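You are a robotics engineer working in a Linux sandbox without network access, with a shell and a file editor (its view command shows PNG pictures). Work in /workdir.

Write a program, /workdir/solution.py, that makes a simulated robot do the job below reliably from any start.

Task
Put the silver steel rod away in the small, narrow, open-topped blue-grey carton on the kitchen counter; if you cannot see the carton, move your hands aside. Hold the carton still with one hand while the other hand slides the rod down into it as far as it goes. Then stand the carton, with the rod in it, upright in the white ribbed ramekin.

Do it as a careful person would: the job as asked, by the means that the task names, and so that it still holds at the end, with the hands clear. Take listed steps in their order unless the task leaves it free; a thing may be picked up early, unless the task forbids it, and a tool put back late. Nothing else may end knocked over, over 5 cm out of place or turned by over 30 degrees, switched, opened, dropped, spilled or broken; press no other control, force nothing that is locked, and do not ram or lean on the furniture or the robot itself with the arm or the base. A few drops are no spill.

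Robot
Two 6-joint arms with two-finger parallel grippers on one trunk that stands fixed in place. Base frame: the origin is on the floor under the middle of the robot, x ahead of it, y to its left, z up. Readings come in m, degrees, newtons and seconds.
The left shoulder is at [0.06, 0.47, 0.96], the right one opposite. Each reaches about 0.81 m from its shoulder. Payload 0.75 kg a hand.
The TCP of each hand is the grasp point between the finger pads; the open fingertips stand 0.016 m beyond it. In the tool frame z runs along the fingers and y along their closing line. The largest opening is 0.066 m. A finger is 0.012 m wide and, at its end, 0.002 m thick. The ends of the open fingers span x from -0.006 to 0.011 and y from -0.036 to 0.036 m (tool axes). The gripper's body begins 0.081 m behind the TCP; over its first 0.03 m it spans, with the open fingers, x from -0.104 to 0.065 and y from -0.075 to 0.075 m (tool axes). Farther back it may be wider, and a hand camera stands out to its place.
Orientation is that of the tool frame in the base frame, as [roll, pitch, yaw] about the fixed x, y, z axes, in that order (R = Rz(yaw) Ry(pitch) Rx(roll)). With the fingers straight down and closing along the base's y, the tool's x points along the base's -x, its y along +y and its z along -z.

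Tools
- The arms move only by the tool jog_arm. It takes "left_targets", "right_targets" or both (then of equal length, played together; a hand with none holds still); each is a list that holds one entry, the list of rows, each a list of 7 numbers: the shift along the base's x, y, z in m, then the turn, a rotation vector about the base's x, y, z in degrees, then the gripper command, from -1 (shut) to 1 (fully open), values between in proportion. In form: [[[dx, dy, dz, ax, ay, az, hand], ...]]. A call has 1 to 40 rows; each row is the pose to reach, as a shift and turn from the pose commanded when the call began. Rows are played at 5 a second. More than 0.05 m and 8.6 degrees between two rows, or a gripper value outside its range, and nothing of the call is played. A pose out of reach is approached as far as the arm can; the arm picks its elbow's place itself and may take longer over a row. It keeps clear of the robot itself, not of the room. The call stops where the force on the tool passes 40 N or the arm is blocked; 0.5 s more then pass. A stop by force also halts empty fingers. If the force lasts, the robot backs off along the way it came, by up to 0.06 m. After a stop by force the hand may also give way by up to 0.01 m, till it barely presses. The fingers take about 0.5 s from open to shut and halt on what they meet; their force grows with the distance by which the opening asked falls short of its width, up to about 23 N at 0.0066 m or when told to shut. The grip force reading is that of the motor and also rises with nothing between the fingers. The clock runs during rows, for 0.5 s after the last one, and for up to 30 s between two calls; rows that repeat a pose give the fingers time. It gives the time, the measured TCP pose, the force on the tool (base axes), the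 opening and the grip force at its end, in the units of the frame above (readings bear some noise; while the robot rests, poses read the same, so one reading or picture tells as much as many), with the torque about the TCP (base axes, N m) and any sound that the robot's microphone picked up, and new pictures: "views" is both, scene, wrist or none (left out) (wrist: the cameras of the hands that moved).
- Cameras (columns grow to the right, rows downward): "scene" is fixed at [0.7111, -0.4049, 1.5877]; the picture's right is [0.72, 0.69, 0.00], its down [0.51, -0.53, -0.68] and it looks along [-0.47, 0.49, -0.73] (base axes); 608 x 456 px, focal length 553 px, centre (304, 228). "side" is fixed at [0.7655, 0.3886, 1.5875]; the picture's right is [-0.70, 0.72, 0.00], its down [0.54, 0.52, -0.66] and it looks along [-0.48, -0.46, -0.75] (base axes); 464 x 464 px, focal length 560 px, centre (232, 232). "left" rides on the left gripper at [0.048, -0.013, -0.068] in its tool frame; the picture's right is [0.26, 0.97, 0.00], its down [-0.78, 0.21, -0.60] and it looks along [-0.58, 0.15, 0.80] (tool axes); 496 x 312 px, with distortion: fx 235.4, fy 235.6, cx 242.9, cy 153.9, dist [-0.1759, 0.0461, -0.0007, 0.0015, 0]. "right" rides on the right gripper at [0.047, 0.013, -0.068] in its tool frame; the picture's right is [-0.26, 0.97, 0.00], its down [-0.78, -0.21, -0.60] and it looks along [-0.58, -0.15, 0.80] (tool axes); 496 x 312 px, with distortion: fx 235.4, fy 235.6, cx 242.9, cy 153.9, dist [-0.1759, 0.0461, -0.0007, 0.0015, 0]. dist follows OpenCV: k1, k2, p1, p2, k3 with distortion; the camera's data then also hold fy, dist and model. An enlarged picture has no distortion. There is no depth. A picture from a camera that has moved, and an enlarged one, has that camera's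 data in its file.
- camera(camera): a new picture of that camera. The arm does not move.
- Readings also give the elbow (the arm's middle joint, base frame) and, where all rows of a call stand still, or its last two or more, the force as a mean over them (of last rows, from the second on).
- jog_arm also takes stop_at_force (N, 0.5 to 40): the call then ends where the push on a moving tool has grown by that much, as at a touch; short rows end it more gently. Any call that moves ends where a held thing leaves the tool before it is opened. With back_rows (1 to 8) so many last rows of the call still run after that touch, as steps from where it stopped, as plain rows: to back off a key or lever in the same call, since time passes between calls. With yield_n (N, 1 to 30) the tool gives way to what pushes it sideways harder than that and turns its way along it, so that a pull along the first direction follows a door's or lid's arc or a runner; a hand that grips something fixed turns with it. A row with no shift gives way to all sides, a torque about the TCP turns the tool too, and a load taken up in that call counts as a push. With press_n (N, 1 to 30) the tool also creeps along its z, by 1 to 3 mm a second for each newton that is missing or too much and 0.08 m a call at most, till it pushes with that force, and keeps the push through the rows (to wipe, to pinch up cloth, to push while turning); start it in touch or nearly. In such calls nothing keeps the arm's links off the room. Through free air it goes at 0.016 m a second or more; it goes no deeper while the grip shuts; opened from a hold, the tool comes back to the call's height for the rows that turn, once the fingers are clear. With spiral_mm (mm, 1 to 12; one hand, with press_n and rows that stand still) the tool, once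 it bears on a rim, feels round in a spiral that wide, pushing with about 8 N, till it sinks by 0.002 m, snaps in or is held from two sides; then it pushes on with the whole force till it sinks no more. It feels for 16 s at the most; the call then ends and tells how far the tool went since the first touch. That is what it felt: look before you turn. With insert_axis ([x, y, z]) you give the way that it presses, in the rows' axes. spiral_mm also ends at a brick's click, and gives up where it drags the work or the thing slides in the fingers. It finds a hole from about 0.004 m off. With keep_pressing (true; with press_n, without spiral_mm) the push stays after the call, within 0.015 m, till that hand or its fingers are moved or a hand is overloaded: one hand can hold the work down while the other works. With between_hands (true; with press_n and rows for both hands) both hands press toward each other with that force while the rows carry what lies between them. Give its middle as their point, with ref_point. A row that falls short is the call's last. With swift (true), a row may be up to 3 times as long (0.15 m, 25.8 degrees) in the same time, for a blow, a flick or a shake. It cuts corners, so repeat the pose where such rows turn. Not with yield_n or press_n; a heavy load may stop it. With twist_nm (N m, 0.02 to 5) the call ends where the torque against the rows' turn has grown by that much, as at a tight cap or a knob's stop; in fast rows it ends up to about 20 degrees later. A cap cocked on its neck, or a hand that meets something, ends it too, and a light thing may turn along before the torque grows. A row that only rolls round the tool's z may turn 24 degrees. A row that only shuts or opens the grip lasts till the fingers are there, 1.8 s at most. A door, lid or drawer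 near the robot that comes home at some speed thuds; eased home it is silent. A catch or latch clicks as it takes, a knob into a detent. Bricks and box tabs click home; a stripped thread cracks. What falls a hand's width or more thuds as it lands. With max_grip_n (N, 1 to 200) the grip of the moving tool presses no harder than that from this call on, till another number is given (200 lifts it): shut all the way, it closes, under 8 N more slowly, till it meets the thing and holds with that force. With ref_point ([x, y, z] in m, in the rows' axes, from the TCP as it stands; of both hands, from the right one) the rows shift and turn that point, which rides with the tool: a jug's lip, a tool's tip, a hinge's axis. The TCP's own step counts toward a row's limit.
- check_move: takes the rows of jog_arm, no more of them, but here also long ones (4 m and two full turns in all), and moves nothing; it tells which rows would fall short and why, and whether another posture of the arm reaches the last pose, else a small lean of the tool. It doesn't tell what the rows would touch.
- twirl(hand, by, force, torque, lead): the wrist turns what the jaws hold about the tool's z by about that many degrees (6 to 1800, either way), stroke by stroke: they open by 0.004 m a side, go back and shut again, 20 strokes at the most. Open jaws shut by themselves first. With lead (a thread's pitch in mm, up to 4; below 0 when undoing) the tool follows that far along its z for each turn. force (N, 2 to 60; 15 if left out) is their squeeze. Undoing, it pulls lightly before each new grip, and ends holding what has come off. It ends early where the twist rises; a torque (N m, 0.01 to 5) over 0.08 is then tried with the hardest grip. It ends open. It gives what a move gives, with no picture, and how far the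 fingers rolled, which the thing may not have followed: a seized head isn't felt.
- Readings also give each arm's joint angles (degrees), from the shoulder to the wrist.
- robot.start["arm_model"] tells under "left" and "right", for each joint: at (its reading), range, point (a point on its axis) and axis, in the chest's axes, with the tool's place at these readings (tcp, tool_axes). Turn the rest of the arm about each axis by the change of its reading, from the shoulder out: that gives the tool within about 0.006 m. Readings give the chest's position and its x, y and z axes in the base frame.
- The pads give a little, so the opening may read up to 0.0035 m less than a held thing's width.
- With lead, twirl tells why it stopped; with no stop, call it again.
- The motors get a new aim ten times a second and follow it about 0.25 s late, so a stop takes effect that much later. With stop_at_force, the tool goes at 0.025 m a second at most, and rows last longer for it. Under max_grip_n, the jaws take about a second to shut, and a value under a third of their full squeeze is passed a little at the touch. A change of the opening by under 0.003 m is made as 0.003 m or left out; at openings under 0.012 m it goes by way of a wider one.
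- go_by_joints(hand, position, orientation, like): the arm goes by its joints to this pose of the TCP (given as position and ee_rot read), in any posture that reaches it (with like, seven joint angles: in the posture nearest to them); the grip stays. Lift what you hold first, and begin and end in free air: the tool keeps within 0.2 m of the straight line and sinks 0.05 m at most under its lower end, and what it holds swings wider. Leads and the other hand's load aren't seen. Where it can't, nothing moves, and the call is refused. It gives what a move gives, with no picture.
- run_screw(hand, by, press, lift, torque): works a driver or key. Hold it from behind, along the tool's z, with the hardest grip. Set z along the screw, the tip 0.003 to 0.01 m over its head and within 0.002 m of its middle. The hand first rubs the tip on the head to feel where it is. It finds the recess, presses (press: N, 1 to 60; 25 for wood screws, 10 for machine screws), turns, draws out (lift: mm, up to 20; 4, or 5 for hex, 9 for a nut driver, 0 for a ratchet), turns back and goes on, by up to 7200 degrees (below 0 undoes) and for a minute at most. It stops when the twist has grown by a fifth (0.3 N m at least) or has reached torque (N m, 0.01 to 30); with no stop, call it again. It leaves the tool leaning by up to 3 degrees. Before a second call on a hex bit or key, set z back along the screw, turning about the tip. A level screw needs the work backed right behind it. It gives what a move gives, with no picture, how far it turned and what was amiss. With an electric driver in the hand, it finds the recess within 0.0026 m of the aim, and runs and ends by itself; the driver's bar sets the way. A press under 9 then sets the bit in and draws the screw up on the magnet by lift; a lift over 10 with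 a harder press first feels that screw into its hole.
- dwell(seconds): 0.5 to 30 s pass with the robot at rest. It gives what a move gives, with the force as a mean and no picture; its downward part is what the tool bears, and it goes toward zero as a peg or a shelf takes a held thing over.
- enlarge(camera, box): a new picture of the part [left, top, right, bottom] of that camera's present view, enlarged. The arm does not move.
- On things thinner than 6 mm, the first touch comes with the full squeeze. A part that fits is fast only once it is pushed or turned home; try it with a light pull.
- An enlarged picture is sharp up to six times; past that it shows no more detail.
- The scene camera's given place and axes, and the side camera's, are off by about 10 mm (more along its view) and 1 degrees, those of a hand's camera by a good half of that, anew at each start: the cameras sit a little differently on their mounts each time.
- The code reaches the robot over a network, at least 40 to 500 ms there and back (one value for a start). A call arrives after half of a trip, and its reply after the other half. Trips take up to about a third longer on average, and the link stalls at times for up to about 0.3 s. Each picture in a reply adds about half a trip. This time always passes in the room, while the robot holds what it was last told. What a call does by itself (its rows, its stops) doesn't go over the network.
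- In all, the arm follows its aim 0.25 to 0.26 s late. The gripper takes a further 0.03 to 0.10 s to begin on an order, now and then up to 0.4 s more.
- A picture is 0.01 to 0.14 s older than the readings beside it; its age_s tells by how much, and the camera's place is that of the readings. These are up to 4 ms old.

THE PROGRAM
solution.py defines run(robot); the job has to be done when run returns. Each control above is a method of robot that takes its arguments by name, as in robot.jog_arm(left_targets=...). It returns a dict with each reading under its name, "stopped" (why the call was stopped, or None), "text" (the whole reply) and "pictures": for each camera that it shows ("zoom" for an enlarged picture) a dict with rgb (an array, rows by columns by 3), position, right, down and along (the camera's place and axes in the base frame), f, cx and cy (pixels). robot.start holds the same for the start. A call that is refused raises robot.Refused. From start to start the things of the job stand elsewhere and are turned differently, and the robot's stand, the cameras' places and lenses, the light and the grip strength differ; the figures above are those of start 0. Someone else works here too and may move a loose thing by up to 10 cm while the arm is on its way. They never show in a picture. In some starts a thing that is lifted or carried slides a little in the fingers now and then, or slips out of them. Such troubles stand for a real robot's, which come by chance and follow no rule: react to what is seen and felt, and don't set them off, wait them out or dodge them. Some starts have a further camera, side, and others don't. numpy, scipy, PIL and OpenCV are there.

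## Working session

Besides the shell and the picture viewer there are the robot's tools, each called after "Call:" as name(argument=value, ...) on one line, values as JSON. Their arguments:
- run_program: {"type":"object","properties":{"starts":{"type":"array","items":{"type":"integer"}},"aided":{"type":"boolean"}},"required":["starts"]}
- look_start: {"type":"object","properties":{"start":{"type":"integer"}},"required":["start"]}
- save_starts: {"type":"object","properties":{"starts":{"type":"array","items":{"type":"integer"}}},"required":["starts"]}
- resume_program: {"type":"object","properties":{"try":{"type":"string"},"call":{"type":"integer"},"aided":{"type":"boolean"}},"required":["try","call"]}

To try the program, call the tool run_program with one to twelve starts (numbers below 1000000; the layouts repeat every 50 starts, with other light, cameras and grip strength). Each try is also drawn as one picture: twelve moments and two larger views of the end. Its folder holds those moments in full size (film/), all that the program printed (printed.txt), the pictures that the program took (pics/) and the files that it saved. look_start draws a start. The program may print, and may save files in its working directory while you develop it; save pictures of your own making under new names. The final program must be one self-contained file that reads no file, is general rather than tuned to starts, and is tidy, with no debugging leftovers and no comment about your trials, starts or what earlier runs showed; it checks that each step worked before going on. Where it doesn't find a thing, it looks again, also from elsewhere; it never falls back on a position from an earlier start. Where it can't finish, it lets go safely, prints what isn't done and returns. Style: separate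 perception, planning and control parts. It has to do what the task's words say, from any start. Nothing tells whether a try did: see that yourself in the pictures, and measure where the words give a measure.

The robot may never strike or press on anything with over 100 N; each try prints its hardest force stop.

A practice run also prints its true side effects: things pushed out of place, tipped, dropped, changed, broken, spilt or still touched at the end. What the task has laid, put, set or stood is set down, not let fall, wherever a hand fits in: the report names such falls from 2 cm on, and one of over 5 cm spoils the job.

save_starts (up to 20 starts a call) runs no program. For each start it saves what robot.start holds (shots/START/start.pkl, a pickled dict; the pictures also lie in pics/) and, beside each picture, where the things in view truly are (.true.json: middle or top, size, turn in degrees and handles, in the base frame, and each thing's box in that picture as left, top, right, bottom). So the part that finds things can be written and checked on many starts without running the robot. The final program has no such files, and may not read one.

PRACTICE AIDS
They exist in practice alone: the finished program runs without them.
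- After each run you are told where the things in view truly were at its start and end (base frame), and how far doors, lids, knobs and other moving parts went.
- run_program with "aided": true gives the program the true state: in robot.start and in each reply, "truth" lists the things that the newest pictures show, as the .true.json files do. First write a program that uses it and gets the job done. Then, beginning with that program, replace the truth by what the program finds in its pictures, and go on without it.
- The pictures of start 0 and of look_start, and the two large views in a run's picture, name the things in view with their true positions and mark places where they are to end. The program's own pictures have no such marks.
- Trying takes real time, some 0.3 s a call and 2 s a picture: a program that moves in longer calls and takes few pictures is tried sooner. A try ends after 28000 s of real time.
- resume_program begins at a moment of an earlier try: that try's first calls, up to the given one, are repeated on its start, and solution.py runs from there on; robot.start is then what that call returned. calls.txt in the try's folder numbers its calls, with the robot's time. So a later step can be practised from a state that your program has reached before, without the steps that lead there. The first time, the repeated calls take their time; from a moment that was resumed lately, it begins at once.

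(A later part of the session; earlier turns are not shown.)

```bash
cd /workdir && sed -n 420,900p solution.py
```

```text
        counter, blues = MAP_POINTS[200:500:10, 350:950:10], {}
        for view in map(self.apply, [scene, *views]):
            blue = sample(blueness(view.rgb), view.project(counter))
            blues.setdefault(view.name, []).extend(blue[view.sees(counter)])
        self.tints = {name: float(np.median(values)) for name, values in blues.items() if values}
        for view in [scene, *views]:
            self.apply(view)

    def matched(self, hand):
        return sum(view.name == hand for view, _, _ in self.matches)


# ======================================================================================
# Perception: the three things
# ======================================================================================

# An outline tells what a thing should look like from an eye point, in the thing's own frame.
# Each row is a point, a direction and three weights: for a line in that direction, for blueness,
# and for a picture that does not change along that direction.

def marks(points, direction, line=0.0, blue=0.0, even=0.0):
    points = np.reshape(points, (-1, 3))
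    return np.column_stack([points, np.broadcast_to(direction, points.shape),
                            np.broadcast_to([line, blue, even], (len(points), 3))])


def spaced(start, end, spacing=0.005):
    count = max(2, round(np.linalg.norm(end - start) / spacing))
    return start + np.outer((np.arange(count) + 0.5) / count, end - start)


def carton_outline(eye, _):
    half, middle = CARTON_SIZE / 2, CARTON_SIZE[2] / 2 * UP
    faces = {(axis, sign): sign * (eye - middle)[axis] > half[axis] for axis in range(3) for sign in (-1, 1)}
    rows = []
    for axis, first, second in product(range(3), (-1, 1), (-1, 1)):
        a, b = (axis + 1) % 3, (axis + 2) % 3
        along, out = np.eye(3)[axis], first * np.eye(3)[a] + second * np.eye(3)[b]
        edge = spaced(middle + (out - along) * half, middle + (out + along) * half)
        shown = int(faces[a, first]) + int(faces[b, second])
        if shown == 1:
            aside = unit(np.cross(along, eye - edge[0]))
            aside *= 0.0012 * np.sign(aside @ out)
            rows += [marks(edge, along, line=1),
                     marks(edge - aside, along, blue=1), marks(edge + aside, along, blue=-1)]
        elif shown == 2:
            rows.append(marks(edge, along, line=0.4))
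    for axis, sign in product(range(2), (-1, 1)):
        along, out = np.eye(3)[1 - axis], sign * np.eye(3)[axis]
        if faces[axis, sign]:
            foot = spaced((out - 0.9 * along) * half, (out + 0.9 * along) * half)
            rows += [marks(foot + height * UP, along, line=1) for height in CARTON_STRIPE]
        if faces[2, 1]:
            lip = spaced((out - along) * (half - CARTON_LIP), (out + along) * (half - CARTON_LIP))
            rows.append(marks(lip + 2 * middle, along, line=0.6))
    return np.vstack(rows)


def rod_outline(eye, up):
    aside = unit(np.cross(UP, eye))

    def around(*degrees):
        return np.outer(np.sin(np.radians(degrees)), aside) + np.outer(np.cos(np.radians(degrees)), np.cross(aside, UP))

    def sky(normal):
        """Steel looks bluish where it mirrors the ceiling, and not where it mirrors the counter."""
        toward = unit(eye - ROD_LENGTH / 2 * UP)
        return np.clip(3 * (2 * (toward @ normal) * normal - toward) @ up, -1, 1)

    heights = spaced(0 * UP, ROD_LENGTH * UP, 0.003)
    radii = np.interp(heights[:, 2], *ROD_PROFILE)[:, None]
    blue = np.mean([sky(out) for out in around(-20, 0, 20)])
    rows = [marks(heights + radii * out, UP, line=0.5, blue=0.35 * blue, even=1) for out in around(-30, 30)]
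    for side in (-aside, aside):
        rows += [marks(heights + 0.95 * radii * side, UP, line=1, blue=0.15 * max(blue, 0)),
                 marks(heights + (radii + 0.0015) * side, UP, line=-0.6, blue=-0.5 * max(blue, 0), even=-1)]
    for end, out, radius in ((0, -1, ROD_PROFILE[1][0]), (ROD_LENGTH, 1, ROD_PROFILE[1][-1])):
        front = radius * around(-50, -23, 0, 23, 50) + end * UP
        for step in (0.002, 0.005, 0.008):
            rows += [marks(front + out * step * UP, UP, line=-0.7, blue=-0.3 * max(blue, 0)),
                     marks(front - out * step * UP, UP, line=0.7, blue=0.3 * max(blue, 0))]
        facing = out * unit(eye - end * UP)[2]
        rim = around(*range(-60, 300 if facing > 0 else 61, 20))
        weight = radius / ROD_RADIUS * (1 + 2 * max(facing, 0))
        rows.append(marks(radius * rim + end * UP, np.cross(UP, rim), line=weight))
        if facing > 0.4:
            rows += [marks(0.55 * radius * rim + end * UP, np.cross(UP, rim), line=-0.5 * weight, even=0.5 * weight),
                     marks((radius + 0.002) * rim + end * UP, np.cross(UP, rim), even=-0.5 * weight)]
    return np.vstack(rows)


def rod_head_outline(eye, up):
    """The part of the rod that sticks out of the carton."""
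    outline = rod_outline(eye, up)
    return outline[outline[:, 2] < ROD_LENGTH - CARTON_DEPTH - 0.003]


def ramekin_outline(eye, _):
    angles = np.radians(np.arange(0, 360, 6))
    out = np.column_stack([np.cos(angles), np.sin(angles), 0 * angles])
    along = np.cross(UP, out)
    near = out @ eye > RAMEKIN_RADIUS
    rim = (RAMEKIN_HEIGHT - 0.001) * UP
    rows = [marks((RAMEKIN_RADIUS * out + rim)[~near], along[~near], line=1),
            marks(RAMEKIN_MOUTH * out + rim, along, line=1),
            marks((RAMEKIN_FOOT * out + 0.002 * UP)[near], along[near], line=1),
            marks((RAMEKIN_RADIUS - 0.002) * out[~near] + rim, UP, blue=1),
            marks((RAMEKIN_RADIUS + 0.003) * out[~near] + rim, UP, blue=-1)]
    return np.vstack(rows)


def evidence(view, outline, poses, softness):
    """How well each pose of an outline fits a view; `softness` is a blur in metres."""
    points = np.einsum("pij,nj->pni", poses[:, :3, :3], outline[:, :3]) + poses[:, None, :3, 3]
    pixels = view.project(points)
    ahead = view.project(points[0] + 1e-3 * outline[:, 3:6] @ poses[0, :3, :3].T) - pixels[0]
    angles = 2 * np.arctan2(ahead[:, 1], ahead[:, 0])
    line, blue, even = outline[:, 6:].T
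    weights = np.column_stack([(line + even) * np.cos(angles), (line + even) * np.sin(angles), blue, -even])
    features = view.features(softness * view.scale(points[0].mean(0)))
    return np.einsum("pnc,nc->p", sample(features, pixels), weights)


@dataclass
class Fit:
    pose: np.ndarray
    quality: float  # share of the visible outline that the pictures confirm
    seen: float  # how many whole outlines the views show together

    @property
    def merit(self):
        return self.quality * self.seen / (self.seen + 0.3)


def fit(thing, views, guess, spread, axes=np.eye(3), reluctance=0.0, finest=0.0004):
    """The best pose near a guess.

    `spread` is the guess's doubt, as shifts and turns along the axes. With `reluctance`, each such
    doubt of change has to be earned by so much more evidence.
    """
    random, spread = np.random.default_rng(0), np.array(spread, float)
    reach = np.array([1, 1, 1, *[thing.middle[2]] * 3])
    softness = max((spread * reach).max(), 2 * finest)
    pivot, change = frame(place(guess, thing.middle), axes), np.zeros(6)
    local = np.linalg.solve(pivot, guess)
    while True:
        changes = change + random.normal(size=(150, 6)) * np.minimum(spread, softness / reach)
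        changes[0] = change
        poses = pivot @ twist(changes) @ local
        scores, seen, weight = 0, 0, 0
        for view in views:
            whole = thing.outline(np.linalg.solve(poses[0], view.pose)[:3, 3], poses[0, 2, :3])
            shown = whole[view.sees(place(poses[0], whole[:, :3]))]
            if len(shown) > len(whole) / 10:
                scores = scores + evidence(view, shown, poses, max(softness / 2, finest))
                seen += len(shown) / len(whole)
                weight += shown[:, 6:8].clip(0).sum()
        if not seen:
            return Fit(guess, 0.0, 0.0)
        ranks = np.argsort(scores / weight * seen - reluctance * np.abs(changes / (spread + 1e-9)).sum(1))
        if softness < finest:
            return Fit(poses[ranks[-1]], scores[ranks[-1]] / weight, seen)
        change, softness = changes[ranks[-5:]].mean(0), 0.72 * softness


SEARCH_STEP = 2 * MAP_STEP
SEARCH_POINTS = MAP_POINTS[20:640:2, 180:1160:2]
KERNEL_Y, KERNEL_X = np.meshgrid(*[SEARCH_STEP * np.arange(-45, 46)] * 2)
KERNEL_RADIUS = np.hypot(KERNEL_X, KERNEL_Y)


def top_view(views, front, height):
    """The features on a level plane above the counter, averaged over the views that show it."""
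    points = SEARCH_POINTS + np.float32(height * UP)
    total, count = 0, 0.5
    for view in views:
        seen = (view.sees(points) & (points[..., 0] > front + 0.012))[..., None]
        total = total + seen * features_of(sample(view.rgb, view.project(points)), view.tint)
        count = count + seen
    return np.float32(total / count)


def mean_over(image, region):
    return cv2.filter2D(image, -1, np.float32(region / region.sum()))


def peaks(response, count):
    highest = cv2.dilate(response, np.ones((21, 21), np.uint8))
    cells = np.argwhere((response == highest) & (response > 0.01))
    return [tuple(cell) for cell in cells[np.argsort(-response[tuple(cells.T)])[:count]]]


def carton_sightings(views, front):
    blue = top_view(views, front, 0.02)[..., 2].clip(0)
    around = mean_over(blue, (KERNEL_RADIUS > 0.04) & (KERNEL_RADIUS < 0.07))
    response = mean_over(blue, KERNEL_RADIUS < 0.012) - 2 * around
    return [resting_cartons(SEARCH_POINTS[cell]) for cell in peaks(response, 3)]


def resting_cartons(point):
    """Poses of the carton at a point of the counter: upright, and lying on either side."""
    point = np.array([*point[:2], COUNTER_Z])
    poses = [standing(point, yaw) for yaw in range(0, 180, 45)]
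    for side, yaw in product((0, 1), range(0, 360, 45)):
        lying = frame(axes=turn(1, np.pi / 2) @ turn(2, side * np.pi / 2)) @ frame(-CARTON.middle)
        poses.append(standing(point + CARTON_SIZE[side] / 2 * UP, yaw) @ lying)
    return poses


def propped_cartons(point):
    """Poses of the carton at a slant over a point of the counter, as when it leans on something."""
    middle = [*point[:2], COUNTER_Z + 0.04]
    return [standing(middle, yaw) @ frame(axes=turn(1, tilt) @ turn(2, roll)) @ frame(-CARTON.middle)
            for yaw, tilt, roll in product(range(0, 360, 45), np.radians([20, 55, 90]), (0, np.pi / 2))]


def rod_sightings(views, front):
    top = top_view(views, front, ROD_RADIUS)
    headings, responses = np.radians(np.arange(0, 180, 5)), []
    for heading in headings:
        along = np.abs(KERNEL_X * np.cos(heading) + KERNEL_Y * np.sin(heading))
        aside = np.abs(KERNEL_Y * np.cos(heading) - KERNEL_X * np.sin(heading))
        lines = top @ np.float32([-np.cos(2 * heading), np.sin(2 * heading), 0, 0])
        lines = lines + top[..., 2].clip(0, 0.3)
        body = mean_over(lines, (along < ROD_LENGTH / 2) & (aside < ROD_RADIUS))
        beyond = mean_over(lines, (along > 0.065) & (along < 0.09) & (aside < ROD_RADIUS))
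        beside = mean_over(lines, (along < ROD_LENGTH / 2) & (aside > 0.009) & (aside < 0.02))
        responses.append(body - beyond.clip(0) - beside.clip(0))
    best = headings[np.argmax(responses, 0)]
    return [[lying_rod(SEARCH_POINTS[cell], best[cell] + flip) for flip in (0, np.pi)]
            for cell in peaks(np.max(responses, 0), 4)]


def lying_rod(middle, heading):
    axes = turn(2, heading) @ turn(1, np.pi / 2)
    return frame([*middle[:2], COUNTER_Z + ROD_RADIUS] - ROD_LENGTH / 2 * axes[:, 2], axes)


def ramekin_sightings(views, front):
    top = top_view(views, front, RAMEKIN_HEIGHT)
    ring = np.abs(KERNEL_RADIUS - (RAMEKIN_RADIUS + RAMEKIN_MOUTH) / 2) < 0.004
    angle = 2 * np.arctan2(KERNEL_Y, KERNEL_X)
    response = sum(cv2.filter2D(top[..., k], -1, np.float32(ring * wave / ring.sum()))
                   for k, wave in enumerate((np.cos(angle), -np.sin(angle))))
    return [[standing(SEARCH_POINTS[cell], 0)] for cell in peaks(response, 3)]


@dataclass(frozen=True, eq=False)
class Thing:
    name: str
    outline: callable
    sightings: callable  # for each place where it may be, some poses to try
    body: np.ndarray
    middle: np.ndarray
    least_merit: float  # of a fit that counts as the thing

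    @property
    def sure_merit(self):
        """With a fit that is better than this, there is no need to look for another."""
        return 1.35 * self.least_merit


CARTON = Thing("carton", carton_outline, carton_sightings, CARTON_BODY, CARTON_SIZE[2] / 2 * UP, 0.25)
ROD = Thing("rod", rod_outline, rod_sightings, ROD_BODY, ROD_LENGTH / 2 * UP, 0.29)
ROD_HEAD = replace(ROD, outline=rod_head_outline, least_merit=0.21)
RAMEKIN = Thing("ramekin", ramekin_outline, ramekin_sightings, RAMEKIN_BODY, RAMEKIN_HEIGHT / 2 * UP, 0.2)


def sharpest(views, point, count=4):
    """The views that show a point best."""
    shown = [view for view in views if view.sees(point + 0.015 * UP)]
    return sorted(shown, key=lambda view: -view.scale(point))[:count]


def on_counter(thing, shift, turning=0.15):
    """The doubt in the pose of a thing that rests on the counter."""
    return [shift, shift, 0, 0, 0, 0 if thing is RAMEKIN else turning]


def rough_doubt(thing):
    """The doubt in the poses that a sighting suggests."""
    return on_counter(thing, 0.016, 0.4) if thing is CARTON else on_counter(thing, 0.005, 0.05)


CLEAR_LEAD = 0.03  # in merit, by which a new fit has to beat what was known before
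WELL_SEEN = 0.9  # share of an outline that it takes more than the holding hand's camera to see
IN_FINGERS = np.array([0.006, 0.0015, 0.004, 0.015, 0.07, 0.015])  # along the tool's axes: a thing slides and swings
TIPPED = [0.006, 0.006, 0.003, 0.1, 0.1, 0.08]
PROPPED = [0.016, 0.016, 0.012, 0.3, 0.3, 0.4]
IN_CARTON = [0.0015, 0.0015, 0.001, 0.025, 0.025, 0]  # along the carton's axes


def pinched(tool, pose):
    """Where a thing ends up once the fingers have centred and squared it."""
    local = np.linalg.solve(tool, pose)
    across = max(local[:3, 0], local[:3, 1], key=lambda axis: abs(axis[1]))
    square = Rotation.from_rotvec(np.cross(across * np.sign(across[1]), Y)).as_matrix()
    local = frame(PAD, square) @ frame(-PAD) @ local
    local[1, 3] = 0
    return tool @ local


def swung(tool, pose):
    """Poses of a held thing after it has swung about the pads, and perhaps slid down between them."""
    pads = tool @ frame(PAD)
    return [pads @ frame(-sag * pads[2, :3] * [1, 0, 1], turn(1, angle)) @ np.linalg.solve(pads, pose)
            for sag, angle in product((0, 0.016), np.arange(-4, 5) * 0.18)]


def lies(carton):
    return tilt_of(carton) > 80 and carton[2, 3] < COUNTER_Z + 0.022


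def rods_in(carton):
    """The ways in which the rod may rest in the carton. It may have slid out a way if that lies."""
    if lies(carton):
        heading = np.radians(heading_of(-carton[:3, 2]))
        return [lying_rod(place(carton, (CARTON_SIZE[2] + ROD_LENGTH / 2 - depth) * UP), heading + slant)
                for depth, slant in product(np.linspace(0.014, CARTON_DEPTH, 6), (0, -0.15, 0.15))]
    poses = []
    for foot, mouth, side in product((0, -0.008, 0.008), (0, -0.007, 0.007), (-0.002, 0.002)):
        tip = np.array([foot, -side, CARTON_FLOOR])
        down = unit(tip - [mouth, side, CARTON_SIZE[2]])
        across = unit(np.cross(Y, down))
        poses.append(carton @ frame(tip - ROD_LENGTH * down, np.column_stack([across, np.cross(down, across), down])))
    return poses


def reversed_rod(pose):
    return pose @ frame(ROD_LENGTH * UP, turn(0, np.pi))


def best_fit(thing, views, guesses, *doubt):
    return max((fit(thing, views, guess, *doubt) for guess in guesses), key=lambda found: found.merit)


def fit_at_rest(thing, views, pose, shift, lead=CLEAR_LEAD):
    """A resting thing near a pose, or in another way there that looks much like it and fits better by `lead`."""
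    doubts = on_counter(thing, 0.002, 0.03), on_counter(thing, shift)  # a wide search may lose a faint end
    found = max((fit(thing, views, pose, doubt) for doubt in doubts), key=lambda found: found.merit)
    if thing is RAMEKIN:
        return found
    rivals = [reversed_rod(found.pose)] if thing is ROD else resting_cartons(place(found.pose, CARTON.middle))
    rival = best_fit(thing, views, rivals, rough_doubt(thing))
    return rival if rival.merit > found.merit + lead else found


def fit_in_carton(views, carton):
    doubt = [on_counter(ROD, 0.004, 0.06)] if lies(carton) else [IN_CARTON, carton[:3, :3], 0.004]
    return best_fit(ROD_HEAD, views, rods_in(carton), *doubt)


def fit_in_fingers(thing, views, tool, pose):
    """A held thing near its known pose or, if that is not convincing, clearly seen to have swung."""
    near = fit(thing, views, pose, IN_FINGERS, tool[:3, :3], 0.015)
    if near.merit > thing.sure_merit:
        return near
    far = best_fit(thing, views, swung(tool, pose), 2 * IN_FINGERS, tool[:3, :3], 0.015)
    telling = thing is CARTON or far.seen > WELL_SEEN  # from its own hand, the rod looks alike however it swings
    possible = height_of(placed(far.pose, thing.body)) > -0.008
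    return far if telling and possible and far.merit > max(1.25 * near.merit, thing.least_merit) else near


# ======================================================================================
# Perception: the rest of the counter
# ======================================================================================

def sort_pixels(view):
    """The pixels that show the counter's speckled stone, and those that show something dark or blue."""
    grey = blur(brightness(view.rgb), 0.8)
    speckle = np.abs(grey - blur(grey, 1.6))
    busy = cv2.medianBlur(np.uint8(np.minimum(4000 * speckle, 255)), 7) > 32
    grey, blue = blur(grey, 1.5), blur(blueness(view.rgb), 1.5) - view.tint
    stone = cv2.morphologyEx(np.uint8(busy & (blue < 0.08) & (grey > np.log(45))), cv2.MORPH_OPEN, np.ones((9, 9)))
    usual = np.median(grey[stone > 0]) if stone.any() else 0
    return np.dstack([stone, (grey < usual - 0.7) | ((blue > 0.25) & (grey < usual))])


def map_counter(views):
    """The x of the counter's front edge, and the feet of whatever stands tall on the counter."""
    grid = MAP_POINTS[:620:10, 150:1150:10]
    points = grid[:, :, None] + np.outer([0, 0.05, 0.06, 0.07, 0.08, 0.09], UP)
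    votes, count = 0, 0
    for view in views:
        seen = view.sees(points)[..., None]
        votes = votes + seen * sample(sort_pixels(view), view.project(points)).astype(int)
        count = count + seen
    bare = votes[:, :, 0, 0] >= 0.5 * count[:, :, 0, 0]
    foreign = (votes[:, :, 1:, 1] > np.maximum(1, 0.6 * count[:, :, 1:, 0])).any(2)
    front = grid[np.argmax(bare[:, 40:80].mean(1) > 0.6), 0, 0]
    return front, grid[foreign & ~bare & (grid[..., 0] > front + 0.03)]


# ======================================================================================
# Planning
# ======================================================================================

MIRROR = {"right": np.ones(6), "left": np.array([-1, 1, 1, -1, 1, -1])}
PARKED = {"left": np.radians([-5, -104, 88, 0, 106, 0]), "right": np.radians([-35, -104, 88, 0, 106, 0])}
# Right-arm postures that look down on the work area and between them turn every joint.
SURVEY = np.radians([[42, -76, 72, 0, 94, 42], [29, -51, 50, 52, 68, 130], [36, -66, 75, 58, 58, 35],
                     [61, -66, 60, -30, 96, -2], [62, -50, 48, -48, 76, -125], [27, -52, 42, 27, 84, -150]])
# Joint limits, which also keep the elbow and the wrist from getting straight.
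LOWEST, HIGHEST = np.radians([[-150, -130, 14, -160, 13, -172], [150, 30, 150, 160, 119, 172]])
COMFORT = np.radians([20, 20, 30, 30, 22, 25])
BENT_ELBOW = np.radians(37)  # with a straighter elbow, the joints' friction reads as a force that stops the arm
HOLD_HEIGHT, ROD_GRIP = 0.048, 0.032  # where the pads go: above the carton's base, below the rod's head
HOVER = 0.012  # of the rod's tip over the carton's mouth
# The first that is possible is taken. Over the ramekin's rim, a thing should have room to sag in the fingers.
CARRYING_HEIGHTS = 0.016, 0.036, RAMEKIN_HEIGHT + 0.032, RAMEKIN_HEIGHT + 0.013
WEDGING_DEPTH = 0.052  # a rod that is less deep in the carton wedges in its mouth when it is raised
PLAY, TIGHT_PLAY = 0.028, 0.012  # by how much the fingers open wider than a thing
EASY = 3.0  # a plan that costs less is taken as it is
HARD = 10.0  # a plan that costs more is taken only if there is no other
REGRASP = 4.0  # the cost of letting go of the carton and taking it anew


@dataclass
class World:
    """What the robot believes about the counter."""

    front: float = 0.0  # x of its front edge
    clutter: np.ndarray = field(default_factory=joined)
    poses: dict = field(default_factory=dict)
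    missed: dict = field(default_factory=lambda: {hand: [] for hand in HANDS})  # postures of grasps that failed
    steps: list = field(default_factory=list)  # the skills used so far

    def with_pose(self, thing, pose):
        """The world after a thing, with what is in it, has moved."""
        move = pose @ np.linalg.inv(self.poses[thing])
        return replace(self, poses=self.poses | {part: move @ self.poses[part] for part in self.group(thing)})

    def body(self, *things):
        return joined(*(placed(self.poses[thing], thing.body) for thing in things if thing in self.poses))

    def body_without(self, *things):
        return self.body(*(thing for thing in self.poses if thing not in things))

    def group(self, thing):
        return (CARTON, ROD) if thing is CARTON and self.packed else (thing,)

    @property
    def rod_depth(self):
        """How far the rod reaches into the carton."""
        if CARTON not in self.poses or ROD not in self.poses:
            return 0
        ends = place(np.linalg.solve(self.poses[CARTON], self.poses[ROD]), [0 * UP, ROD_LENGTH * UP])
        end = ends[ends[:, 2].argmin()]
        within = (np.abs(end[:2]) < CARTON_SIZE[:2] / 2 + 0.002).all() and end[2] > -0.01
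        return max(CARTON_SIZE[2] - end[2], 0) if within else 0

    @property
    def packed(self):
        return self.rod_depth > 0.02

    @property
    def carton_stands(self):
        return CARTON in self.poses and tilt_of(self.poses[CARTON]) < 5

    @property
    def carton_lies(self):
        return CARTON in self.poses and lies(self.poses[CARTON])

    @property
    def carton_in_ramekin(self):
        return (CARTON in self.poses and RAMEKIN in self.poses
                and np.linalg.norm((self.poses[CARTON] - self.poses[RAMEKIN])[:2, 3]) < RAMEKIN_MOUTH - 0.01)

    def undone(self):
        """The parts of the job that are still to do."""
        parts = {"the rod is not in the carton": self.packed,
                 "the carton does not stand upright in the ramekin": self.carton_stands and self.carton_in_ramekin}
        return [text for text, done in parts.items() if not done]


def displacement(thing, before, after):
    """How far a thing has moved, at the point where that is most."""
    points = thing.body[:, :3]
    return np.linalg.norm(place(after, points) - place(before, points), axis=1).max()
```

Call:
run_program(starts=[45,46,47,48,49], aided=false)

```text
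start 45: the program ran to its end; ended at 320 s after 160 calls; force stops 0; side effects: none; picture: runs/033_start45/film.png
truly, at the start (base frame, m): eyelet setter middle [0.39, 0.2, 0.895], turned -90.0 degrees; open eyelet setter carton middle [0.514, 0.019, 0.925], turned -93.0 degrees; eyelet setters carton top [0.514, 0.019, 0.894], turned -93.0 degrees; ramekin middle [0.469, -0.298, 0.913], turned 106.0 degrees
truly, at the end (base frame, m): eyelet setter middle [0.474, -0.294, 0.962], turned 143.0 degrees; open eyelet setter carton middle [0.468, -0.298, 0.933], turned -132.0 degrees; eyelet setters carton top [0.468, -0.298, 0.902], turned -132.0 degrees; ramekin middle [0.469, -0.298, 0.913], turned 106.0 degrees; tea towel middle [0.568, -0.75, 0.893], its own corners [[0.454, -0.917, 0.891], [0.459, -0.915, 0.893], [0.458, -0.909, 0.894], [0.458, -0.904, 0.896]], 27% lying open
The rod is in the carton, and the carton stands in the ramekin.

start 46: the program ran to its end; ended at 451 s after 216 calls; force stops 0; side effects: none; picture: runs/033_start46/film.png
truly, at the start (base frame, m): eyelet setter middle [0.34, 0.2, 0.895], turned -90.0 degrees; open eyelet setter carton middle [0.373, 0.101, 0.925], turned -80.0 degrees; eyelet setters carton top [0.373, 0.101, 0.894], turned -80.0 degrees; ramekin middle [0.452, -0.227, 0.913], turned 31.0 degrees
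truly, at the end (base frame, m): eyelet setter middle [0.451, -0.235, 0.96], turned 177.0 degrees; open eyelet setter carton middle [0.453, -0.229, 0.933], turned -84.0 degrees; eyelet setters carton top [0.453, -0.229, 0.902], turned -84.0 degrees; ramekin middle [0.452, -0.227, 0.913], turned 31.0 degrees; tea towel middle [0.518, -0.75, 0.893], its own corners [[0.404, -0.917, 0.891], [0.409, -0.915, 0.893], [0.408, -0.909, 0.894], [0.408, -0.904, 0.896]], 27% lying open
Trouble: there is no way to carry the carton.
The rod is in the carton, and the carton stands in the ramekin.

start 47: the program ran to its end; ended at 918 s after 466 calls; force stops 0; side effects: none; picture: runs/033_start47/film.png
truly, at the start (base frame, m): eyelet setter middle [0.39, 0.25, 0.895], turned -90.0 degrees; open eyelet setter carton middle [0.622, 0.067, 0.925], turned -102.0 degrees; eyelet setters carton top [0.622, 0.067, 0.894], turned -102.0 degrees; ramekin middle [0.573, -0.17, 0.913], turned 94.0 degrees
truly, at the end (base frame, m): eyelet setter middle [0.577, -0.17, 0.96], turned 93.0 degrees; open eyelet setter carton middle [0.572, -0.17, 0.933], turned -167.0 degrees; eyelet setters carton top [0.572, -0.17, 0.902], turned -167.0 degrees; ramekin middle [0.573, -0.17, 0.913], turned 94.0 degrees; tea towel middle [0.568, -0.7, 0.893], its own corners [[0.454, -0.867, 0.891], [0.459, -0.865, 0.893], [0.458, -0.858, 0.894], [0.458, -0.854, 0.896]], 27% lying open
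Trouble: the rod is not where it was seen before.
Trouble: the right arm was stopped: stopped in row 11 (right hand): the held thing left the tool; the commanded pose is now the measured one.
Trouble: the right arm was stopped: stopped in row 7 (right hand): the held thing left the tool; the commanded pose is now the measured one.
The rod is in the carton, and the carton stands in the ramekin.

start 48: the program ran to its end; ended at 472 s after 193 calls; force stops 0; side effects: none; picture: runs/033_start48/film.png
truly, at the start (base frame, m): eyelet setter middle [0.34, 0.15, 0.895], turned -90.0 degrees; open eyelet setter carton middle [0.587, -0.007, 0.925], turned 65.0 degrees; eyelet setters carton top [0.587, -0.007, 0.894], turned 65.0 degrees; ramekin middle [0.467, -0.149, 0.913], turned 39.0 degrees
truly, at the end (base frame, m): eyelet setter middle [0.459, -0.158, 0.962], turned -159.0 degrees; open eyelet setter carton middle [0.462, -0.152, 0.933], turned 72.0 degrees; eyelet setters carton top [0.462, -0.152, 0.902], turned 72.0 degrees; ramekin middle [0.467, -0.149, 0.913], turned 39.0 degrees; tea towel middle [0.518, -0.8, 0.893], its own corners [[0.404, -0.967, 0.891], [0.409, -0.965, 0.893], [0.408, -0.959, 0.894], [0.408, -0.954, 0.896]], 27% lying open
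truly, parts that move: left beige cupboard door turns from 0 (shut) to 100 (open) degrees: 0 at the start, 0 to 0 on the way, 0 at the end
The rod is in the carton, and the carton stands in the ramekin.

start 49: the program ran to its end; ended at 384 s after 161 calls; force stops 0; side effects: none; picture: runs/033_start49/film.png
truly, at the start (base frame, m): eyelet setter middle [0.39, 0.2, 0.895], turned -90.0 degrees; open eyelet setter carton middle [0.531, 0.008, 0.925], turned -61.0 degrees; eyelet setters carton top [0.531, 0.008, 0.894], turned -61.0 degrees; ramekin middle [0.564, -0.144, 0.913], turned 101.0 degrees
truly, at the end (base frame, m): eyelet setter middle [0.566, -0.139, 0.962], turned 154.0 degrees; open eyelet setter carton middle [0.564, -0.146, 0.933], turned -85.0 degrees; eyelet setters carton top [0.564, -0.146, 0.902], turned -85.0 degrees; ramekin middle [0.564, -0.144, 0.913], turned 101.0 degrees
The rod is in the carton, and the carton stands in the ramekin.
```

View /workdir/runs/032_start43/film.png

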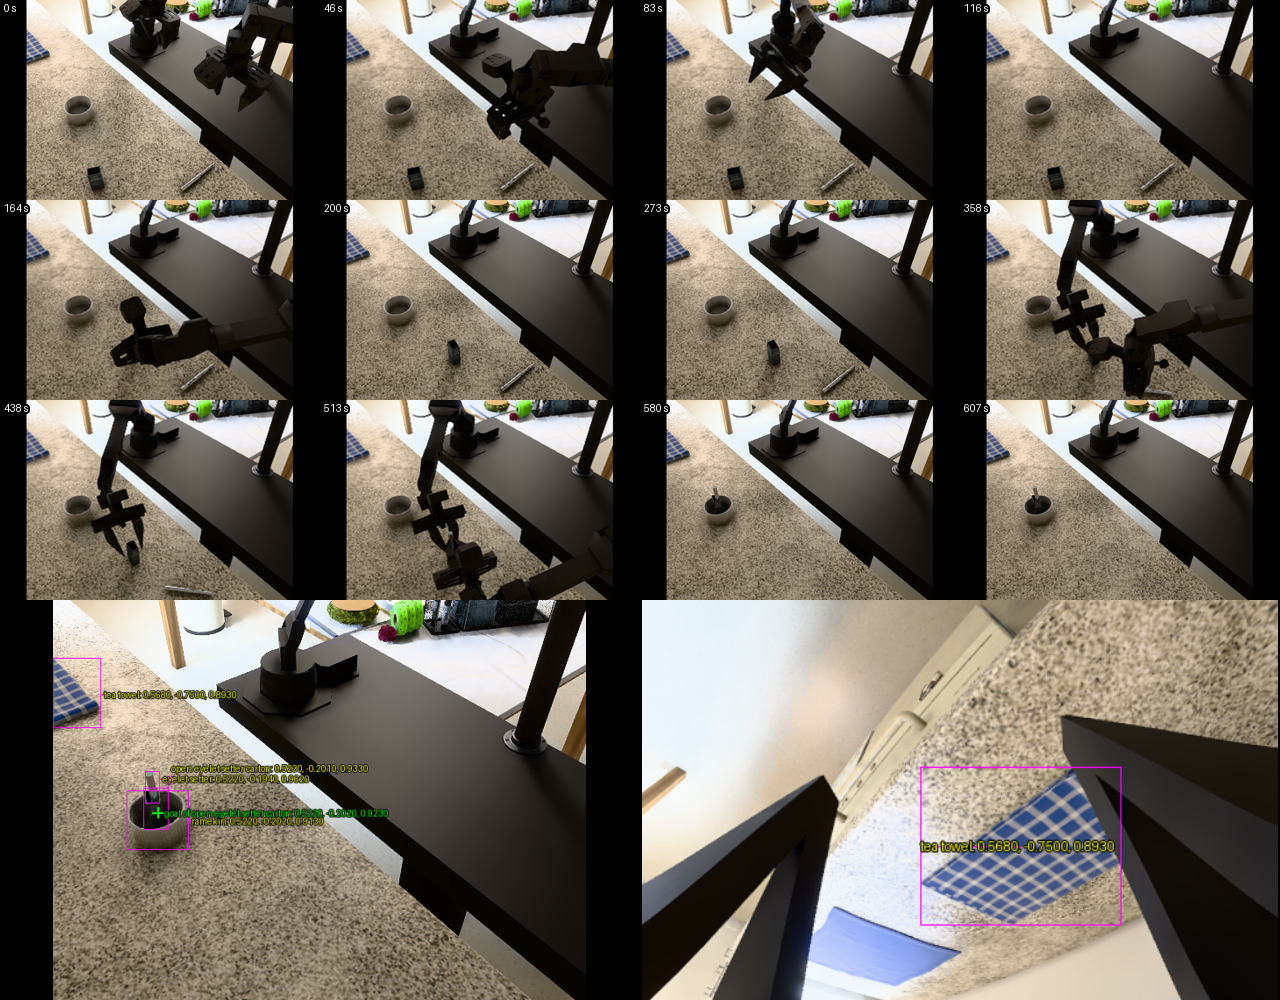

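```bash
cd /workdir && sed -n 900,1380p solution.py
```

```text
def clutter_at(feet, world):
    """A body for the tall things with these feet, without those that belong to the job."""
    known = world.body_without()
    feet = feet[cdist(feet[:, :2], known[:, :2]).min(1) > 0.05]
    feet = np.unique(np.round(feet / 0.03), axis=0) * 0.03
    return joined(*(balls([x, y, COUNTER_Z + 0.03, 0.03], [x, y, COUNTER_Z + 0.16, 0.03], 4) for x, y, _ in feet))


def at_rest(world, thing):
    """The pose that a thing takes when it is left where it was last known to be."""
    pose = world.poses[thing]
    if thing is ROD:
        return lying_rod(place(pose, ROD.middle), np.radians(heading_of(pose[:3, 2])))
    if thing is CARTON and tilt_of(pose) < 30:
        return standing([*pose[:2, 3], COUNTER_Z + RAMEKIN_FLOOR * world.carton_in_ramekin], heading_of(pose[:3, 0]))
    return pose


@dataclass
class Grasp:
    hand: str
    thing: Thing
    offset: np.ndarray  # the tool's pose in the frame of the held thing
    skew: np.ndarray  # the turn of the thing that the closing fingers will undo
    width: float
    opening: float  # of the fingers on their way in
    cost: float
    origin: np.ndarray = None  # where the thing was taken from

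    def tool(self, world):
        return world.poses[self.thing] @ self.skew @ self.offset


def straight(hand, poses):
    """Joint positions along straight moves of the tool from each pose to the next."""
    yield inverse(hand, poses[0])
    for start, end in zip(poses, poses[1:]):
        shift, rotation = difference(start, end)
        count = int(max(np.linalg.norm(shift) / 0.02, np.linalg.norm(rotation) / 0.15)) + 1
        for step in range(count):
            yield inverse(hand, blend(start, end, (step + 1) / count))


def strain(joints):
    """0 for an easy posture, more near the limits and infinite beyond them."""
    room = np.minimum(joints - LOWEST, HIGHEST - joints)
    if room.min() < 0:
        return np.inf
    return np.sum(np.maximum(0, 1 - room / COMFORT) ** 2) + 40 * max(0, BENT_ELBOW - joints[2])


def brink(world, x):
    """The cost of holding a thing near the counter's front edge, where a slip would lose it."""
    return 60 * max(0, world.front + 0.08 - x)


def path_cost(world, hand, path, opening, obstacles, between=joined(), load=joined(), margin=0.004):
    """The worst strain and tightness on a path. `between` may be between the fingers, `load` rides in them."""
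    postures, worst = [], 0
    for joints in path:
        worst = max(worst, strain(joints))
        if worst == np.inf or (postures and np.abs(joints - postures[-1]).max() > 0.5):
            return np.inf
        postures.append(joints)
    least, near_clutter = np.inf, False
    for joints in postures[::-1]:
        body, held = arm_body(hand, joints, opening), placed(forward(hand, joints), load)
        least = min(least, height_of(body[FINGERTIP_BALLS:]), gap(joined(body, held), obstacles),
                    gap(body[FINGER_BALLS:], between))
        if least < margin or height_of(body) < -0.001 or height_of(held) < -0.003:
            return np.inf
        near_clutter = near_clutter or gap(body, world.clutter) < 0
    return worst + max(0, 1 - (least - margin) / 0.012) ** 2 + 2 * near_clutter


def cheapest(options, limit=None):
    """Of pairs of a cost and a choice, the cheapest one, looking at `limit` possible ones at most."""
    possible = islice((option for option in options if option[0] < np.inf), limit)
    return min(possible, key=lambda option: option[0], default=(np.inf, None))


def way_in(hand, pose):
    """Tool poses that lead to a grasp: high above it, close before it, and there."""
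    near = shifted(pose, -0.045 * pose[:3, 2])
    inward = unit((SHOULDER[hand] - near[:3, 3]) * [1, 1, 0])
    return [shifted(near, 0.05 * UP + 0.012 * inward), near, pose]


def route(world, hand, start, end, opening, obstacles, load=joined()):
    """Joint positions through free air from one posture to another, or None. A load is kept over the counter."""
    def moved(joints, shift):
        return inverse(hand, shifted(forward(hand, joints), shift))

    def raised(joints, height):
        return moved(joints, height * (UP + 0.5 * unit(SHOULDER[hand] - forward(hand, joints)[:3, 3])))

    def cost(corners):
        path = np.vstack([np.linspace(a, b, int(np.abs(a - b).max() / 0.08) + 2)
                          for a, b in zip([start, *corners], corners)])
        away = np.minimum(np.abs(path - start).max(1), np.abs(path - end).max(1)) > 0.12
        least, inmost = 1.0, np.inf
        for joints in path[away]:
            held = placed(forward(hand, joints), load)
            body = joined(arm_body(hand, joints, opening), held)
            least = min(least, gap(body, obstacles), height_of(body), max(gap(body, world.clutter), 0.01))
            inmost = min(inmost, held[:, 0].mean() if len(held) else np.inf)
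            if least < 0.008:
                return np.inf
        return len(corners) + 200 * max(0, 0.03 - least) + brink(world, inmost)

    home, halfway = SURVEY[0] * MIRROR[hand], (start + end) / 2
    detours = [[], [home], [raised(home, 0.06)]]
    for height in (0.04, 0.08):
        leave, arrive = raised(start, height), raised(end, height)
        detours += [[moved(halfway, height * way)] for way in (UP, X, Y, -Y, UP + X, UP + Y, UP - Y)]
        detours += [[leave], [arrive], [leave, arrive], [leave, home, arrive]]
    return cheapest((cost([*detour, end]), [*detour, end]) for detour in detours
                    if all(strain(joints) < np.inf for joints in detour))[1]


def plan_glance(world, hand, point, obstacles):
    """A posture from which a hand's camera sees a point from close by, or None."""
    def option(aside, pitch, distance):
        pose = tool_pose(point, heading_of(point - SHOULDER[hand]) + aside, pitch) @ frame(-distance * LINE_OF_SIGHT)
        joints = inverse(hand, pose)
        cost = path_cost(world, hand, [joints], MAX_OPENING, obstacles, margin=0.03)
        return cost + abs(aside) / 100 + abs(pitch - 60) / 50 + 10 * distance, joints

    return cheapest(option(*way) for way in product((0, -30, 30), (30, 45, 60, 75, 90), (0.12, 0.18, 0.26)))[1]


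def shapes_of_grasp(thing):
    """Ways to pinch a thing: the offset, the skew, the width, and how little each is liked."""
    if thing is CARTON:
        pitches = (-45, -25, -10, 0, 10, 20, 25, 35, 45, 60, 75, 90, 105, 120, 135, 150, 165, 180)
        for face, pitch, skew, higher in product(range(0, 360, 90), pitches, (0, -13, 13), (0, 0.012, -0.015)):
            offset = tool_pose((HOLD_HEIGHT + higher) * UP, face, pitch) @ frame(-PAD)
            wide = face % 180 > 0
            dislike = 0.2 * wide + 0.3 * (not 20 < pitch <= 90) + abs(skew) / 6 + 250 * abs(higher)
            yield offset, frame(axes=turn(2, np.radians(skew))), CARTON_SIZE[1 - wide], dislike
    else:
        for lean, flip, skew in product((0, -15, 15, -30, 30, -45, 45), (np.pi, 0), (0, -30, 30)):
            reach = FINGERTIP - ROD_RADIUS + 0.001 + abs(lean) * 0.00005
            offset = tool_pose(ROD_GRIP * UP, 0, lean) @ frame(axes=turn(2, flip)) @ frame([-PAD[0], 0, -reach])
            turned = frame(ROD_GRIP * UP, turn(0, np.radians(skew))) @ frame(-ROD_GRIP * UP)
            yield offset, turned, 2 * ROD_RADIUS, abs(lean) / 30 + abs(skew) / 8


SHAPES_OF_GRASP = {thing: list(shapes_of_grasp(thing)) for thing in (CARTON, ROD)}


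def grasps(world, thing, hands=HANDS, suits=lambda offset: True, beside=joined()):
    """The possible grasps of a thing where it is, the best first."""
    found, obstacles = [], joined(world.body_without(thing), beside)
    for hand, (offset, skew, width, dislike) in product(hands, SHAPES_OF_GRASP[thing]):
        pose = world.poses[thing] @ skew @ offset
        if suits(offset) and abs(pose[2, 1]) < 0.7 and pose[2, 2] < -0.2 and strain(inverse(hand, pose)) < np.inf:
            path = list(straight(hand, way_in(hand, pose)))
            dislike += 3 * sum(np.abs(path[-1] - joints).max() < 0.15 for joints in world.missed[hand])
            for play, extra in ((PLAY, 0), (TIGHT_PLAY, 2)):
                cost = path_cost(world, hand, path, width + play, obstacles, between=world.body(thing), margin=0.003)
                if cost < np.inf:
                    found.append(Grasp(hand, thing, offset, skew, width, width + play, dislike + extra + cost))
                    break
    return sorted(found, key=lambda grasp: grasp.cost)


def way_across(world, grasp, goal):
    """The cost and the tool poses of the lowest way to lift a grasped thing and bring it over a goal."""
    hand, group = grasp.hand, world.group(grasp.thing)
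    start, end = grasp.tool(world), goal @ grasp.offset
    after = world.with_pose(grasp.thing, goal)
    leaving = path_cost(world, hand, straight(hand, way_in(hand, end)), grasp.width + PLAY,
                        after.body_without(*group), between=after.body(*group), margin=0.002)
    load, obstacles = placed(np.linalg.inv(end), after.body(*group)), world.body_without(*group)
    floors = [height_of(world.body(*group)), height_of(after.body(*group))]
    heights = [height for height in CARRYING_HEIGHTS if height > min(floors[0], 0.06) - 0.012]
    for height in heights if leaving < np.inf else ():
        poses = [shifted(pose, max(height - floor, 0) * UP) for pose, floor in zip((start, end), floors)]
        across = path_cost(world, hand, straight(hand, poses), grasp.width, obstacles, load=load, margin=0.008)
        if across < np.inf:
            down = path_cost(world, hand, straight(hand, [poses[1], end]), grasp.width, obstacles, load=load,
                             margin=0.002)
            return max(leaving, across, down) + 5 * height, poses
    return np.inf, None


@dataclass
class Carry:
    grasp: Grasp
    goal: np.ndarray
    stages: list  # tool poses: lifted, and over the goal


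def plan_carry(world, ways, goals):
    """The cost and the best carry by any of the grasps to any of the goals, which come with a cost of their own."""
    options = []
    for grasp, (extra, goal) in product(ways, goals):
        end = goal @ grasp.offset
        if end[2, 2] < -0.1 and (final := strain(inverse(grasp.hand, end))) < np.inf:
            shift, rotation = difference(grasp.tool(world), end)
            effort = grasp.cost + extra + np.linalg.norm(shift) + 0.2 * np.linalg.norm(rotation)
            options.append((effort + final, effort, grasp, goal))
    best = np.inf, None
    for least, effort, grasp, goal in sorted(options, key=lambda option: option[0])[:120]:
        if least + 0.4 > best[0]:
            break
        cost, stages = way_across(world, grasp, goal)
        best = cheapest([best, (effort + cost, Carry(grasp, goal, stages))])
    return best


def ramekin_goals(world):
    """Poses of the carton standing in the ramekin: in its middle, or a little nearer to the arm."""
    middle = world.poses[RAMEKIN][:3, 3] + RAMEKIN_FLOOR * UP
    nearer = 0.012 * unit((SHOULDER["right"] - middle) * [1, 1, 0])
    return [(cost, standing(middle + shift, yaw))
            for cost, shift in ((0, 0), (1.5, nearer)) for yaw in range(0, 360, 12)]


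def rod_in_carton(carton, heading, raised=0.0):
    """The rod's pose when it stands on its tip on the carton's floor, or so much higher."""
    floor = place(carton, CARTON_FLOOR * UP)
    axes = turn(2, np.radians(heading)) @ turn(0, np.pi)
    return frame(floor + (ROD_LENGTH + raised) * UP, axes)


def way_down(carton, heading, offset):
    """Tool poses for the rod: off to the side, over the carton's mouth, and all the way down."""
    over = rod_in_carton(carton, heading, CARTON_DEPTH + HOVER) @ offset
    return [shifted(over, 0.015 * UP - 0.04 * over[:3, 2]), over, rod_in_carton(carton, heading) @ offset]


def way_up(world, start, end, obstacles, load):
    """Tool poses that swing the rod round low over the counter and then tip it upright; none if there is no room.

    The fingers close level all the way, so that a rod that slips falls straight down instead of rolling off.
    """
    axes = turn(2, np.radians(heading_of(end[:3, 1]) - heading_of(start[:3, 1]))) @ start[:3, :3]

    def option(back, nearer, rise):
        x, y, _ = place(end, -back * UP) + nearer * unit(SHOULDER["left"] - end[:3, 3])
        poses = [frame([x, y, start[2, 3] + rise], axes), end]
        path = straight("left", [start, *poses])
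        cost = path_cost(world, "left", path, 2 * ROD_RADIUS, obstacles, load=load, margin=0.012)
        return cost + brink(world, x - 0.03) + 2 * back + 5 * nearer + 30 * rise, poses

    cost, poses = cheapest(option(*way) for way in product((0.02, 0.07), (0, 0.03, 0.06, 0.09), (0, 0.04)))
    return poses if cost < HARD else []


def plan_insertion(world, holder, offset, joints=None):
    """The cost and the heading of the left hand's best way down past the holding arm, near `joints` if given."""
    carton, obstacles = world.poses[CARTON], joined(world.body(RAMEKIN), holder)

    def cost(heading):
        poses = way_down(carton, heading, offset)
        if strain(inverse("left", poses[-1])) == np.inf:
            return np.inf
        there = path_cost(world, "left", straight("left", poses), 2 * ROD_RADIUS, obstacles, between=world.body(CARTON))
        if there == np.inf:
            return np.inf
        back = straight("left", way_in("left", poses[-1]))
        swing = 0 if joints is None else 0.3 * np.abs(inverse("left", poses[1]) - joints).max()
        worst = max(there, path_cost(world, "left", back, 2 * ROD_RADIUS + PLAY, obstacles))
        return worst + swing + brink(world, poses[0][0, 3])

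    return cheapest((cost(heading), heading) for heading in range(-165, 60, 15))


def hold_suits(offset):
    """A hold has to come from the side, to leave the carton's mouth free."""
    return offset[2, 2] > -0.45


def raising_suits(offset):
    """To stand the carton up, the hand has to come from the side of its mouth."""
    return offset[2, 2] < -0.5


def rod_grasp_suits(offset):
    """With the rod upright, the hand has to point level or a little down, with its camera below."""
    return offset[2, 0] > 0.8 and offset[2, 2] > -0.3


def plan_packing(world):
    """The cost and the best pair of grasps to hold the carton where it stands and put the rod in."""
    def options():
        for hold in grasps(world, CARTON, ["right"], hold_suits)[:3]:
            holder = arm_body("right", inverse("right", hold.tool(world)), hold.width)
            for pick in grasps(world, ROD, ["left"], rod_grasp_suits, holder)[:1]:
                cost, heading = plan_insertion(world, holder, pick.offset)
                if cost < np.inf:
                    packed = replace(world, poses=world.poses | {ROD: rod_in_carton(world.poses[CARTON], heading)})
                    holding = plan_carry(packed, [hold], ramekin_goals(world))[0]
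                    yield pick.cost + cost + min(holding, hold.cost + REGRASP), (hold, pick)

    if not world.carton_stands or world.carton_in_ramekin:
        return np.inf, None
    return cheapest(options())


def awkwardness(thing, pose):
    """How far a thing is from where, and how, the arms work on it with most ease."""
    x, y, _ = place(pose, thing.middle)
    if thing is ROD:
        return np.hypot(x - 0.44, y - 0.20) + (180 - abs(heading_of(pose[:3, 2]))) / 500
    return np.hypot(x - 0.47, y - 0.04) + abs((heading_of(pose[:3, 0]) + 10) % 180 - 90) / 600 + tilt_of(pose) / 100


def free_spots(world, thing, lying=False):
    """Clear places on the counter for a thing, the best first. With `lying`, the carton is only turned."""
    obstacles, pose = joined(world.body_without(*world.group(thing)), world.clutter), world.poses[thing]
    points = list(product(world.front + np.arange(0.09, 0.28, 0.03), np.arange(-0.11, 0.3, 0.03), [COUNTER_Z]))
    if lying:
        points.sort(key=lambda point: np.linalg.norm(point - pose[:3, 3]))
        spots = [standing(point, yaw) @ frame((pose[2, 3] - COUNTER_Z) * UP, pose[:3, :3])
                 for point, yaw in product(points, range(0, 360, 45))]
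    else:
        spots = ([lying_rod(point, np.radians(heading)) for point, heading in product(points, range(0, 360, 45))]
                 if thing is ROD else [standing(point, yaw) for point, yaw in product(points, (30, 55, 80, 105))])
        spots.sort(key=lambda spot: awkwardness(thing, spot))
    return [spot for spot in spots if gap(world.with_pose(thing, spot).body(*world.group(thing)), obstacles) > 0.04]


def plan_move(world, thing, outlook, lying=False):
    """The cost, the grasp and the goals of the best move to a spot whose outlook is a low cost."""
    def options():
        for spot in free_spots(world, thing, lying):
            goals = [(0, spot), (0, spot @ frame(axes=turn(2, np.pi)))]
            cost, carry = plan_carry(world, ways, goals)
            if carry:
                yield cost + outlook(world.with_pose(thing, spot)), (carry.grasp, goals)

    ways = grasps(world, thing)
    return cheapest(islice(options(), 40), limit=4)


def way_back_in(world, grasp):
    """Shifts from a grasp that lift the rod to the fallen carton's axis, push it home and lay it down."""
    carton, along = world.poses[CARTON], (world.poses[ROD] @ grasp.skew)[:3, 2]
    lift = (carton[2, 3] - COUNTER_Z - ROD_RADIUS - 0.001) * UP
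    push = (world.rod_depth - CARTON_DEPTH) * np.sign(along @ carton[:3, 2]) * along
    return [lift, lift + push, 0.002 * UP + push]


def plan_reseating(world):
    """The best grasp to push the rod back into the fallen carton, or None."""
    def option(grasp):
        path = straight(grasp.hand, [shifted(grasp.tool(world), shift) for shift in way_back_in(world, grasp)])
        return grasp.cost + path_cost(world, grasp.hand, path, grasp.opening, world.body(CARTON, RAMEKIN)), grasp

    return cheapest(map(option, grasps(world, ROD)), limit=5)[1]


def plan_next(world):
    """The name of the skill to use next and its arguments, or None."""
    def delivery(after):
        return plan_carry(after, grasps(after, CARTON), ramekin_goals(after))

    def packing(after):
        return plan_packing(after)[0]

    def taking(thing, *conditions):
        return lambda after: min((grasp.cost for grasp in grasps(after, thing, *conditions)), default=np.inf)

    def nearing(thing):
        return thing, lambda after: 200 * awkwardness(thing, after.poses[thing])

    slid_out = world.carton_lies and 0.008 < world.rod_depth < WEDGING_DEPTH
    if slid_out and world.steps[-2:].count("reseat") < 2 and (grasp := plan_reseating(world)):
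        return "reseat", [grasp]
    # Moves that make the next step easy, and moves that only help when nothing else can be done.
    turning = [(CARTON, taking(CARTON, HANDS, raising_suits), True)] if world.carton_lies else []
    if world.packed:
        cost, carry = delivery(world)
        step, easing = ("deliver", [carry]), [(CARTON, lambda after: delivery(after)[0])]
        freeing = turning
    else:
        cost, pair = plan_packing(world)
        step, easing = ("pack", pair), [(CARTON, packing), (ROD, packing)]
        freeing = [nearing(ROD), nearing(CARTON), *turning, (CARTON, taking(ROD))]
    for move in easing if cost > EASY else []:
        total, plan = plan_move(world, *move)
        if total < cost:
            cost, step = total, ("move", plan)
            break
    for thing, outlook, *lying in freeing if cost == np.inf else turning if cost > HARD else []:
        total, plan = plan_move(world, thing, outlook, *lying)
        if total < min(outlook(world), cost - REGRASP):
            return "move", plan
    return step if cost < np.inf else None


# ======================================================================================
# Control: the arms and cameras
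# ======================================================================================

class Mishap(Exception):
    """A step did not work out; the robot has to look again and replan."""


@dataclass
class Pace:
    shift: float  # of the TCP from one row to the next, at most
    swing: float  # of any joint from one row to the next, at most
    steps: int  # in one call, at most
    lead: float = 1.0  # share of the joints' dead band that is made up for


FAST, GENTLE, SLOW = Pace(0.035, 0.12, 22), Pace(0.016, 0.07, 8), Pace(0.005, 0.03, 8)
DAMPED = replace(SLOW, lead=0.65)


class Arm:
    """Moves one arm to true, calibrated poses and makes up for the friction in its joints."""

    DEAD_BAND = np.radians([0.16, 1.15, 0.35, 0.17, 0.22, 0.10])
    REVERSAL = np.radians(0.08)

    def __init__(self, rig, hand):
        self.rig, self.hand = rig, hand
        self.grip = 1.0
        self.leaning = 0.0  # how far the command lies below the hand, to press it down

    @property
    def read_joints(self):
        return inverse(self.hand, read_pose(self.rig.reply, self.hand))

    @property
    def joints(self):
        return self.read_joints + self.rig.calibration.joint_errors(self.hand)

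    @property
    def pose(self):
        return forward(self.hand, self.joints)

    @property
    def width(self):
        return self.rig.reply[f"{self.hand}_gripper_width"]

    @property
    def body(self):
        return arm_body(self.hand, self.joints, self.width)

    def jog(self, rows, **options):
        rows = [[float(value) for value in [*row, self.grip]] for row in rows]
        return self.rig.call("jog_arm", **{f"{self.hand}_targets": [rows]}, **options)

    def follow(self, path, pace):
        """Pass through joint positions, in legs that each set out from where the arm has really got to."""
        corners = np.array([self.joints, *path])
        tools = np.array([forward(self.hand, joints)[:3, 3] for joints in corners])
        lengths = np.maximum(np.linalg.norm(np.diff(tools, axis=0), axis=1) / pace.shift,
                             np.abs(np.diff(corners, axis=0)).max(1) / pace.swing)
        times = np.r_[0, np.cumsum(lengths + 1e-9)]
        ends = np.linspace(0, times[-1], int(times[-1] / pace.steps) + 2)
        for first, last in zip(ends, ends[1:]):
            share = np.linspace(0, 1, int(1.3 * (last - first)) + 3)[1:]
            share = (share + (1 - np.cos(np.pi * share)) / 2) / 2
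            steps = np.column_stack([np.interp(first + share * (last - first), times, joint) for joint in corners.T])
            self.play(steps, pace.lead * self.DEAD_BAND)

    def play(self, steps, dead_band):
        """Lead each joint by its dead band while it moves; at rest it would creep on, so end without."""
        aims, lead, last = [self.joints], np.zeros(6), self.joints
        for joints in [*steps, steps[-1], steps[-1]]:
            lead = np.clip(lead + (joints - last) / self.REVERSAL, -1, 1)
            aims.append(joints + dead_band * lead)
            last = joints
        errors = self.rig.calibration.joint_errors(self.hand)
        commands = [forward(self.hand, joints - errors) for joints in [*aims, last]]
        poses = []
        for before, command in zip(commands, commands[1:]):
            shift, rotation = difference(before, command)
            parts = int(max(np.linalg.norm(shift) / 0.048, np.linalg.norm(rotation) / 0.145)) + 1
            poses += [blend(before, command, (part + 1) / parts) for part in range(parts)]
        poses.insert(0, shifted(commands[0], -self.leaning * UP))
        self.leaning = 0.0
        for first in range(0, len(poses) - 1, 40):
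```

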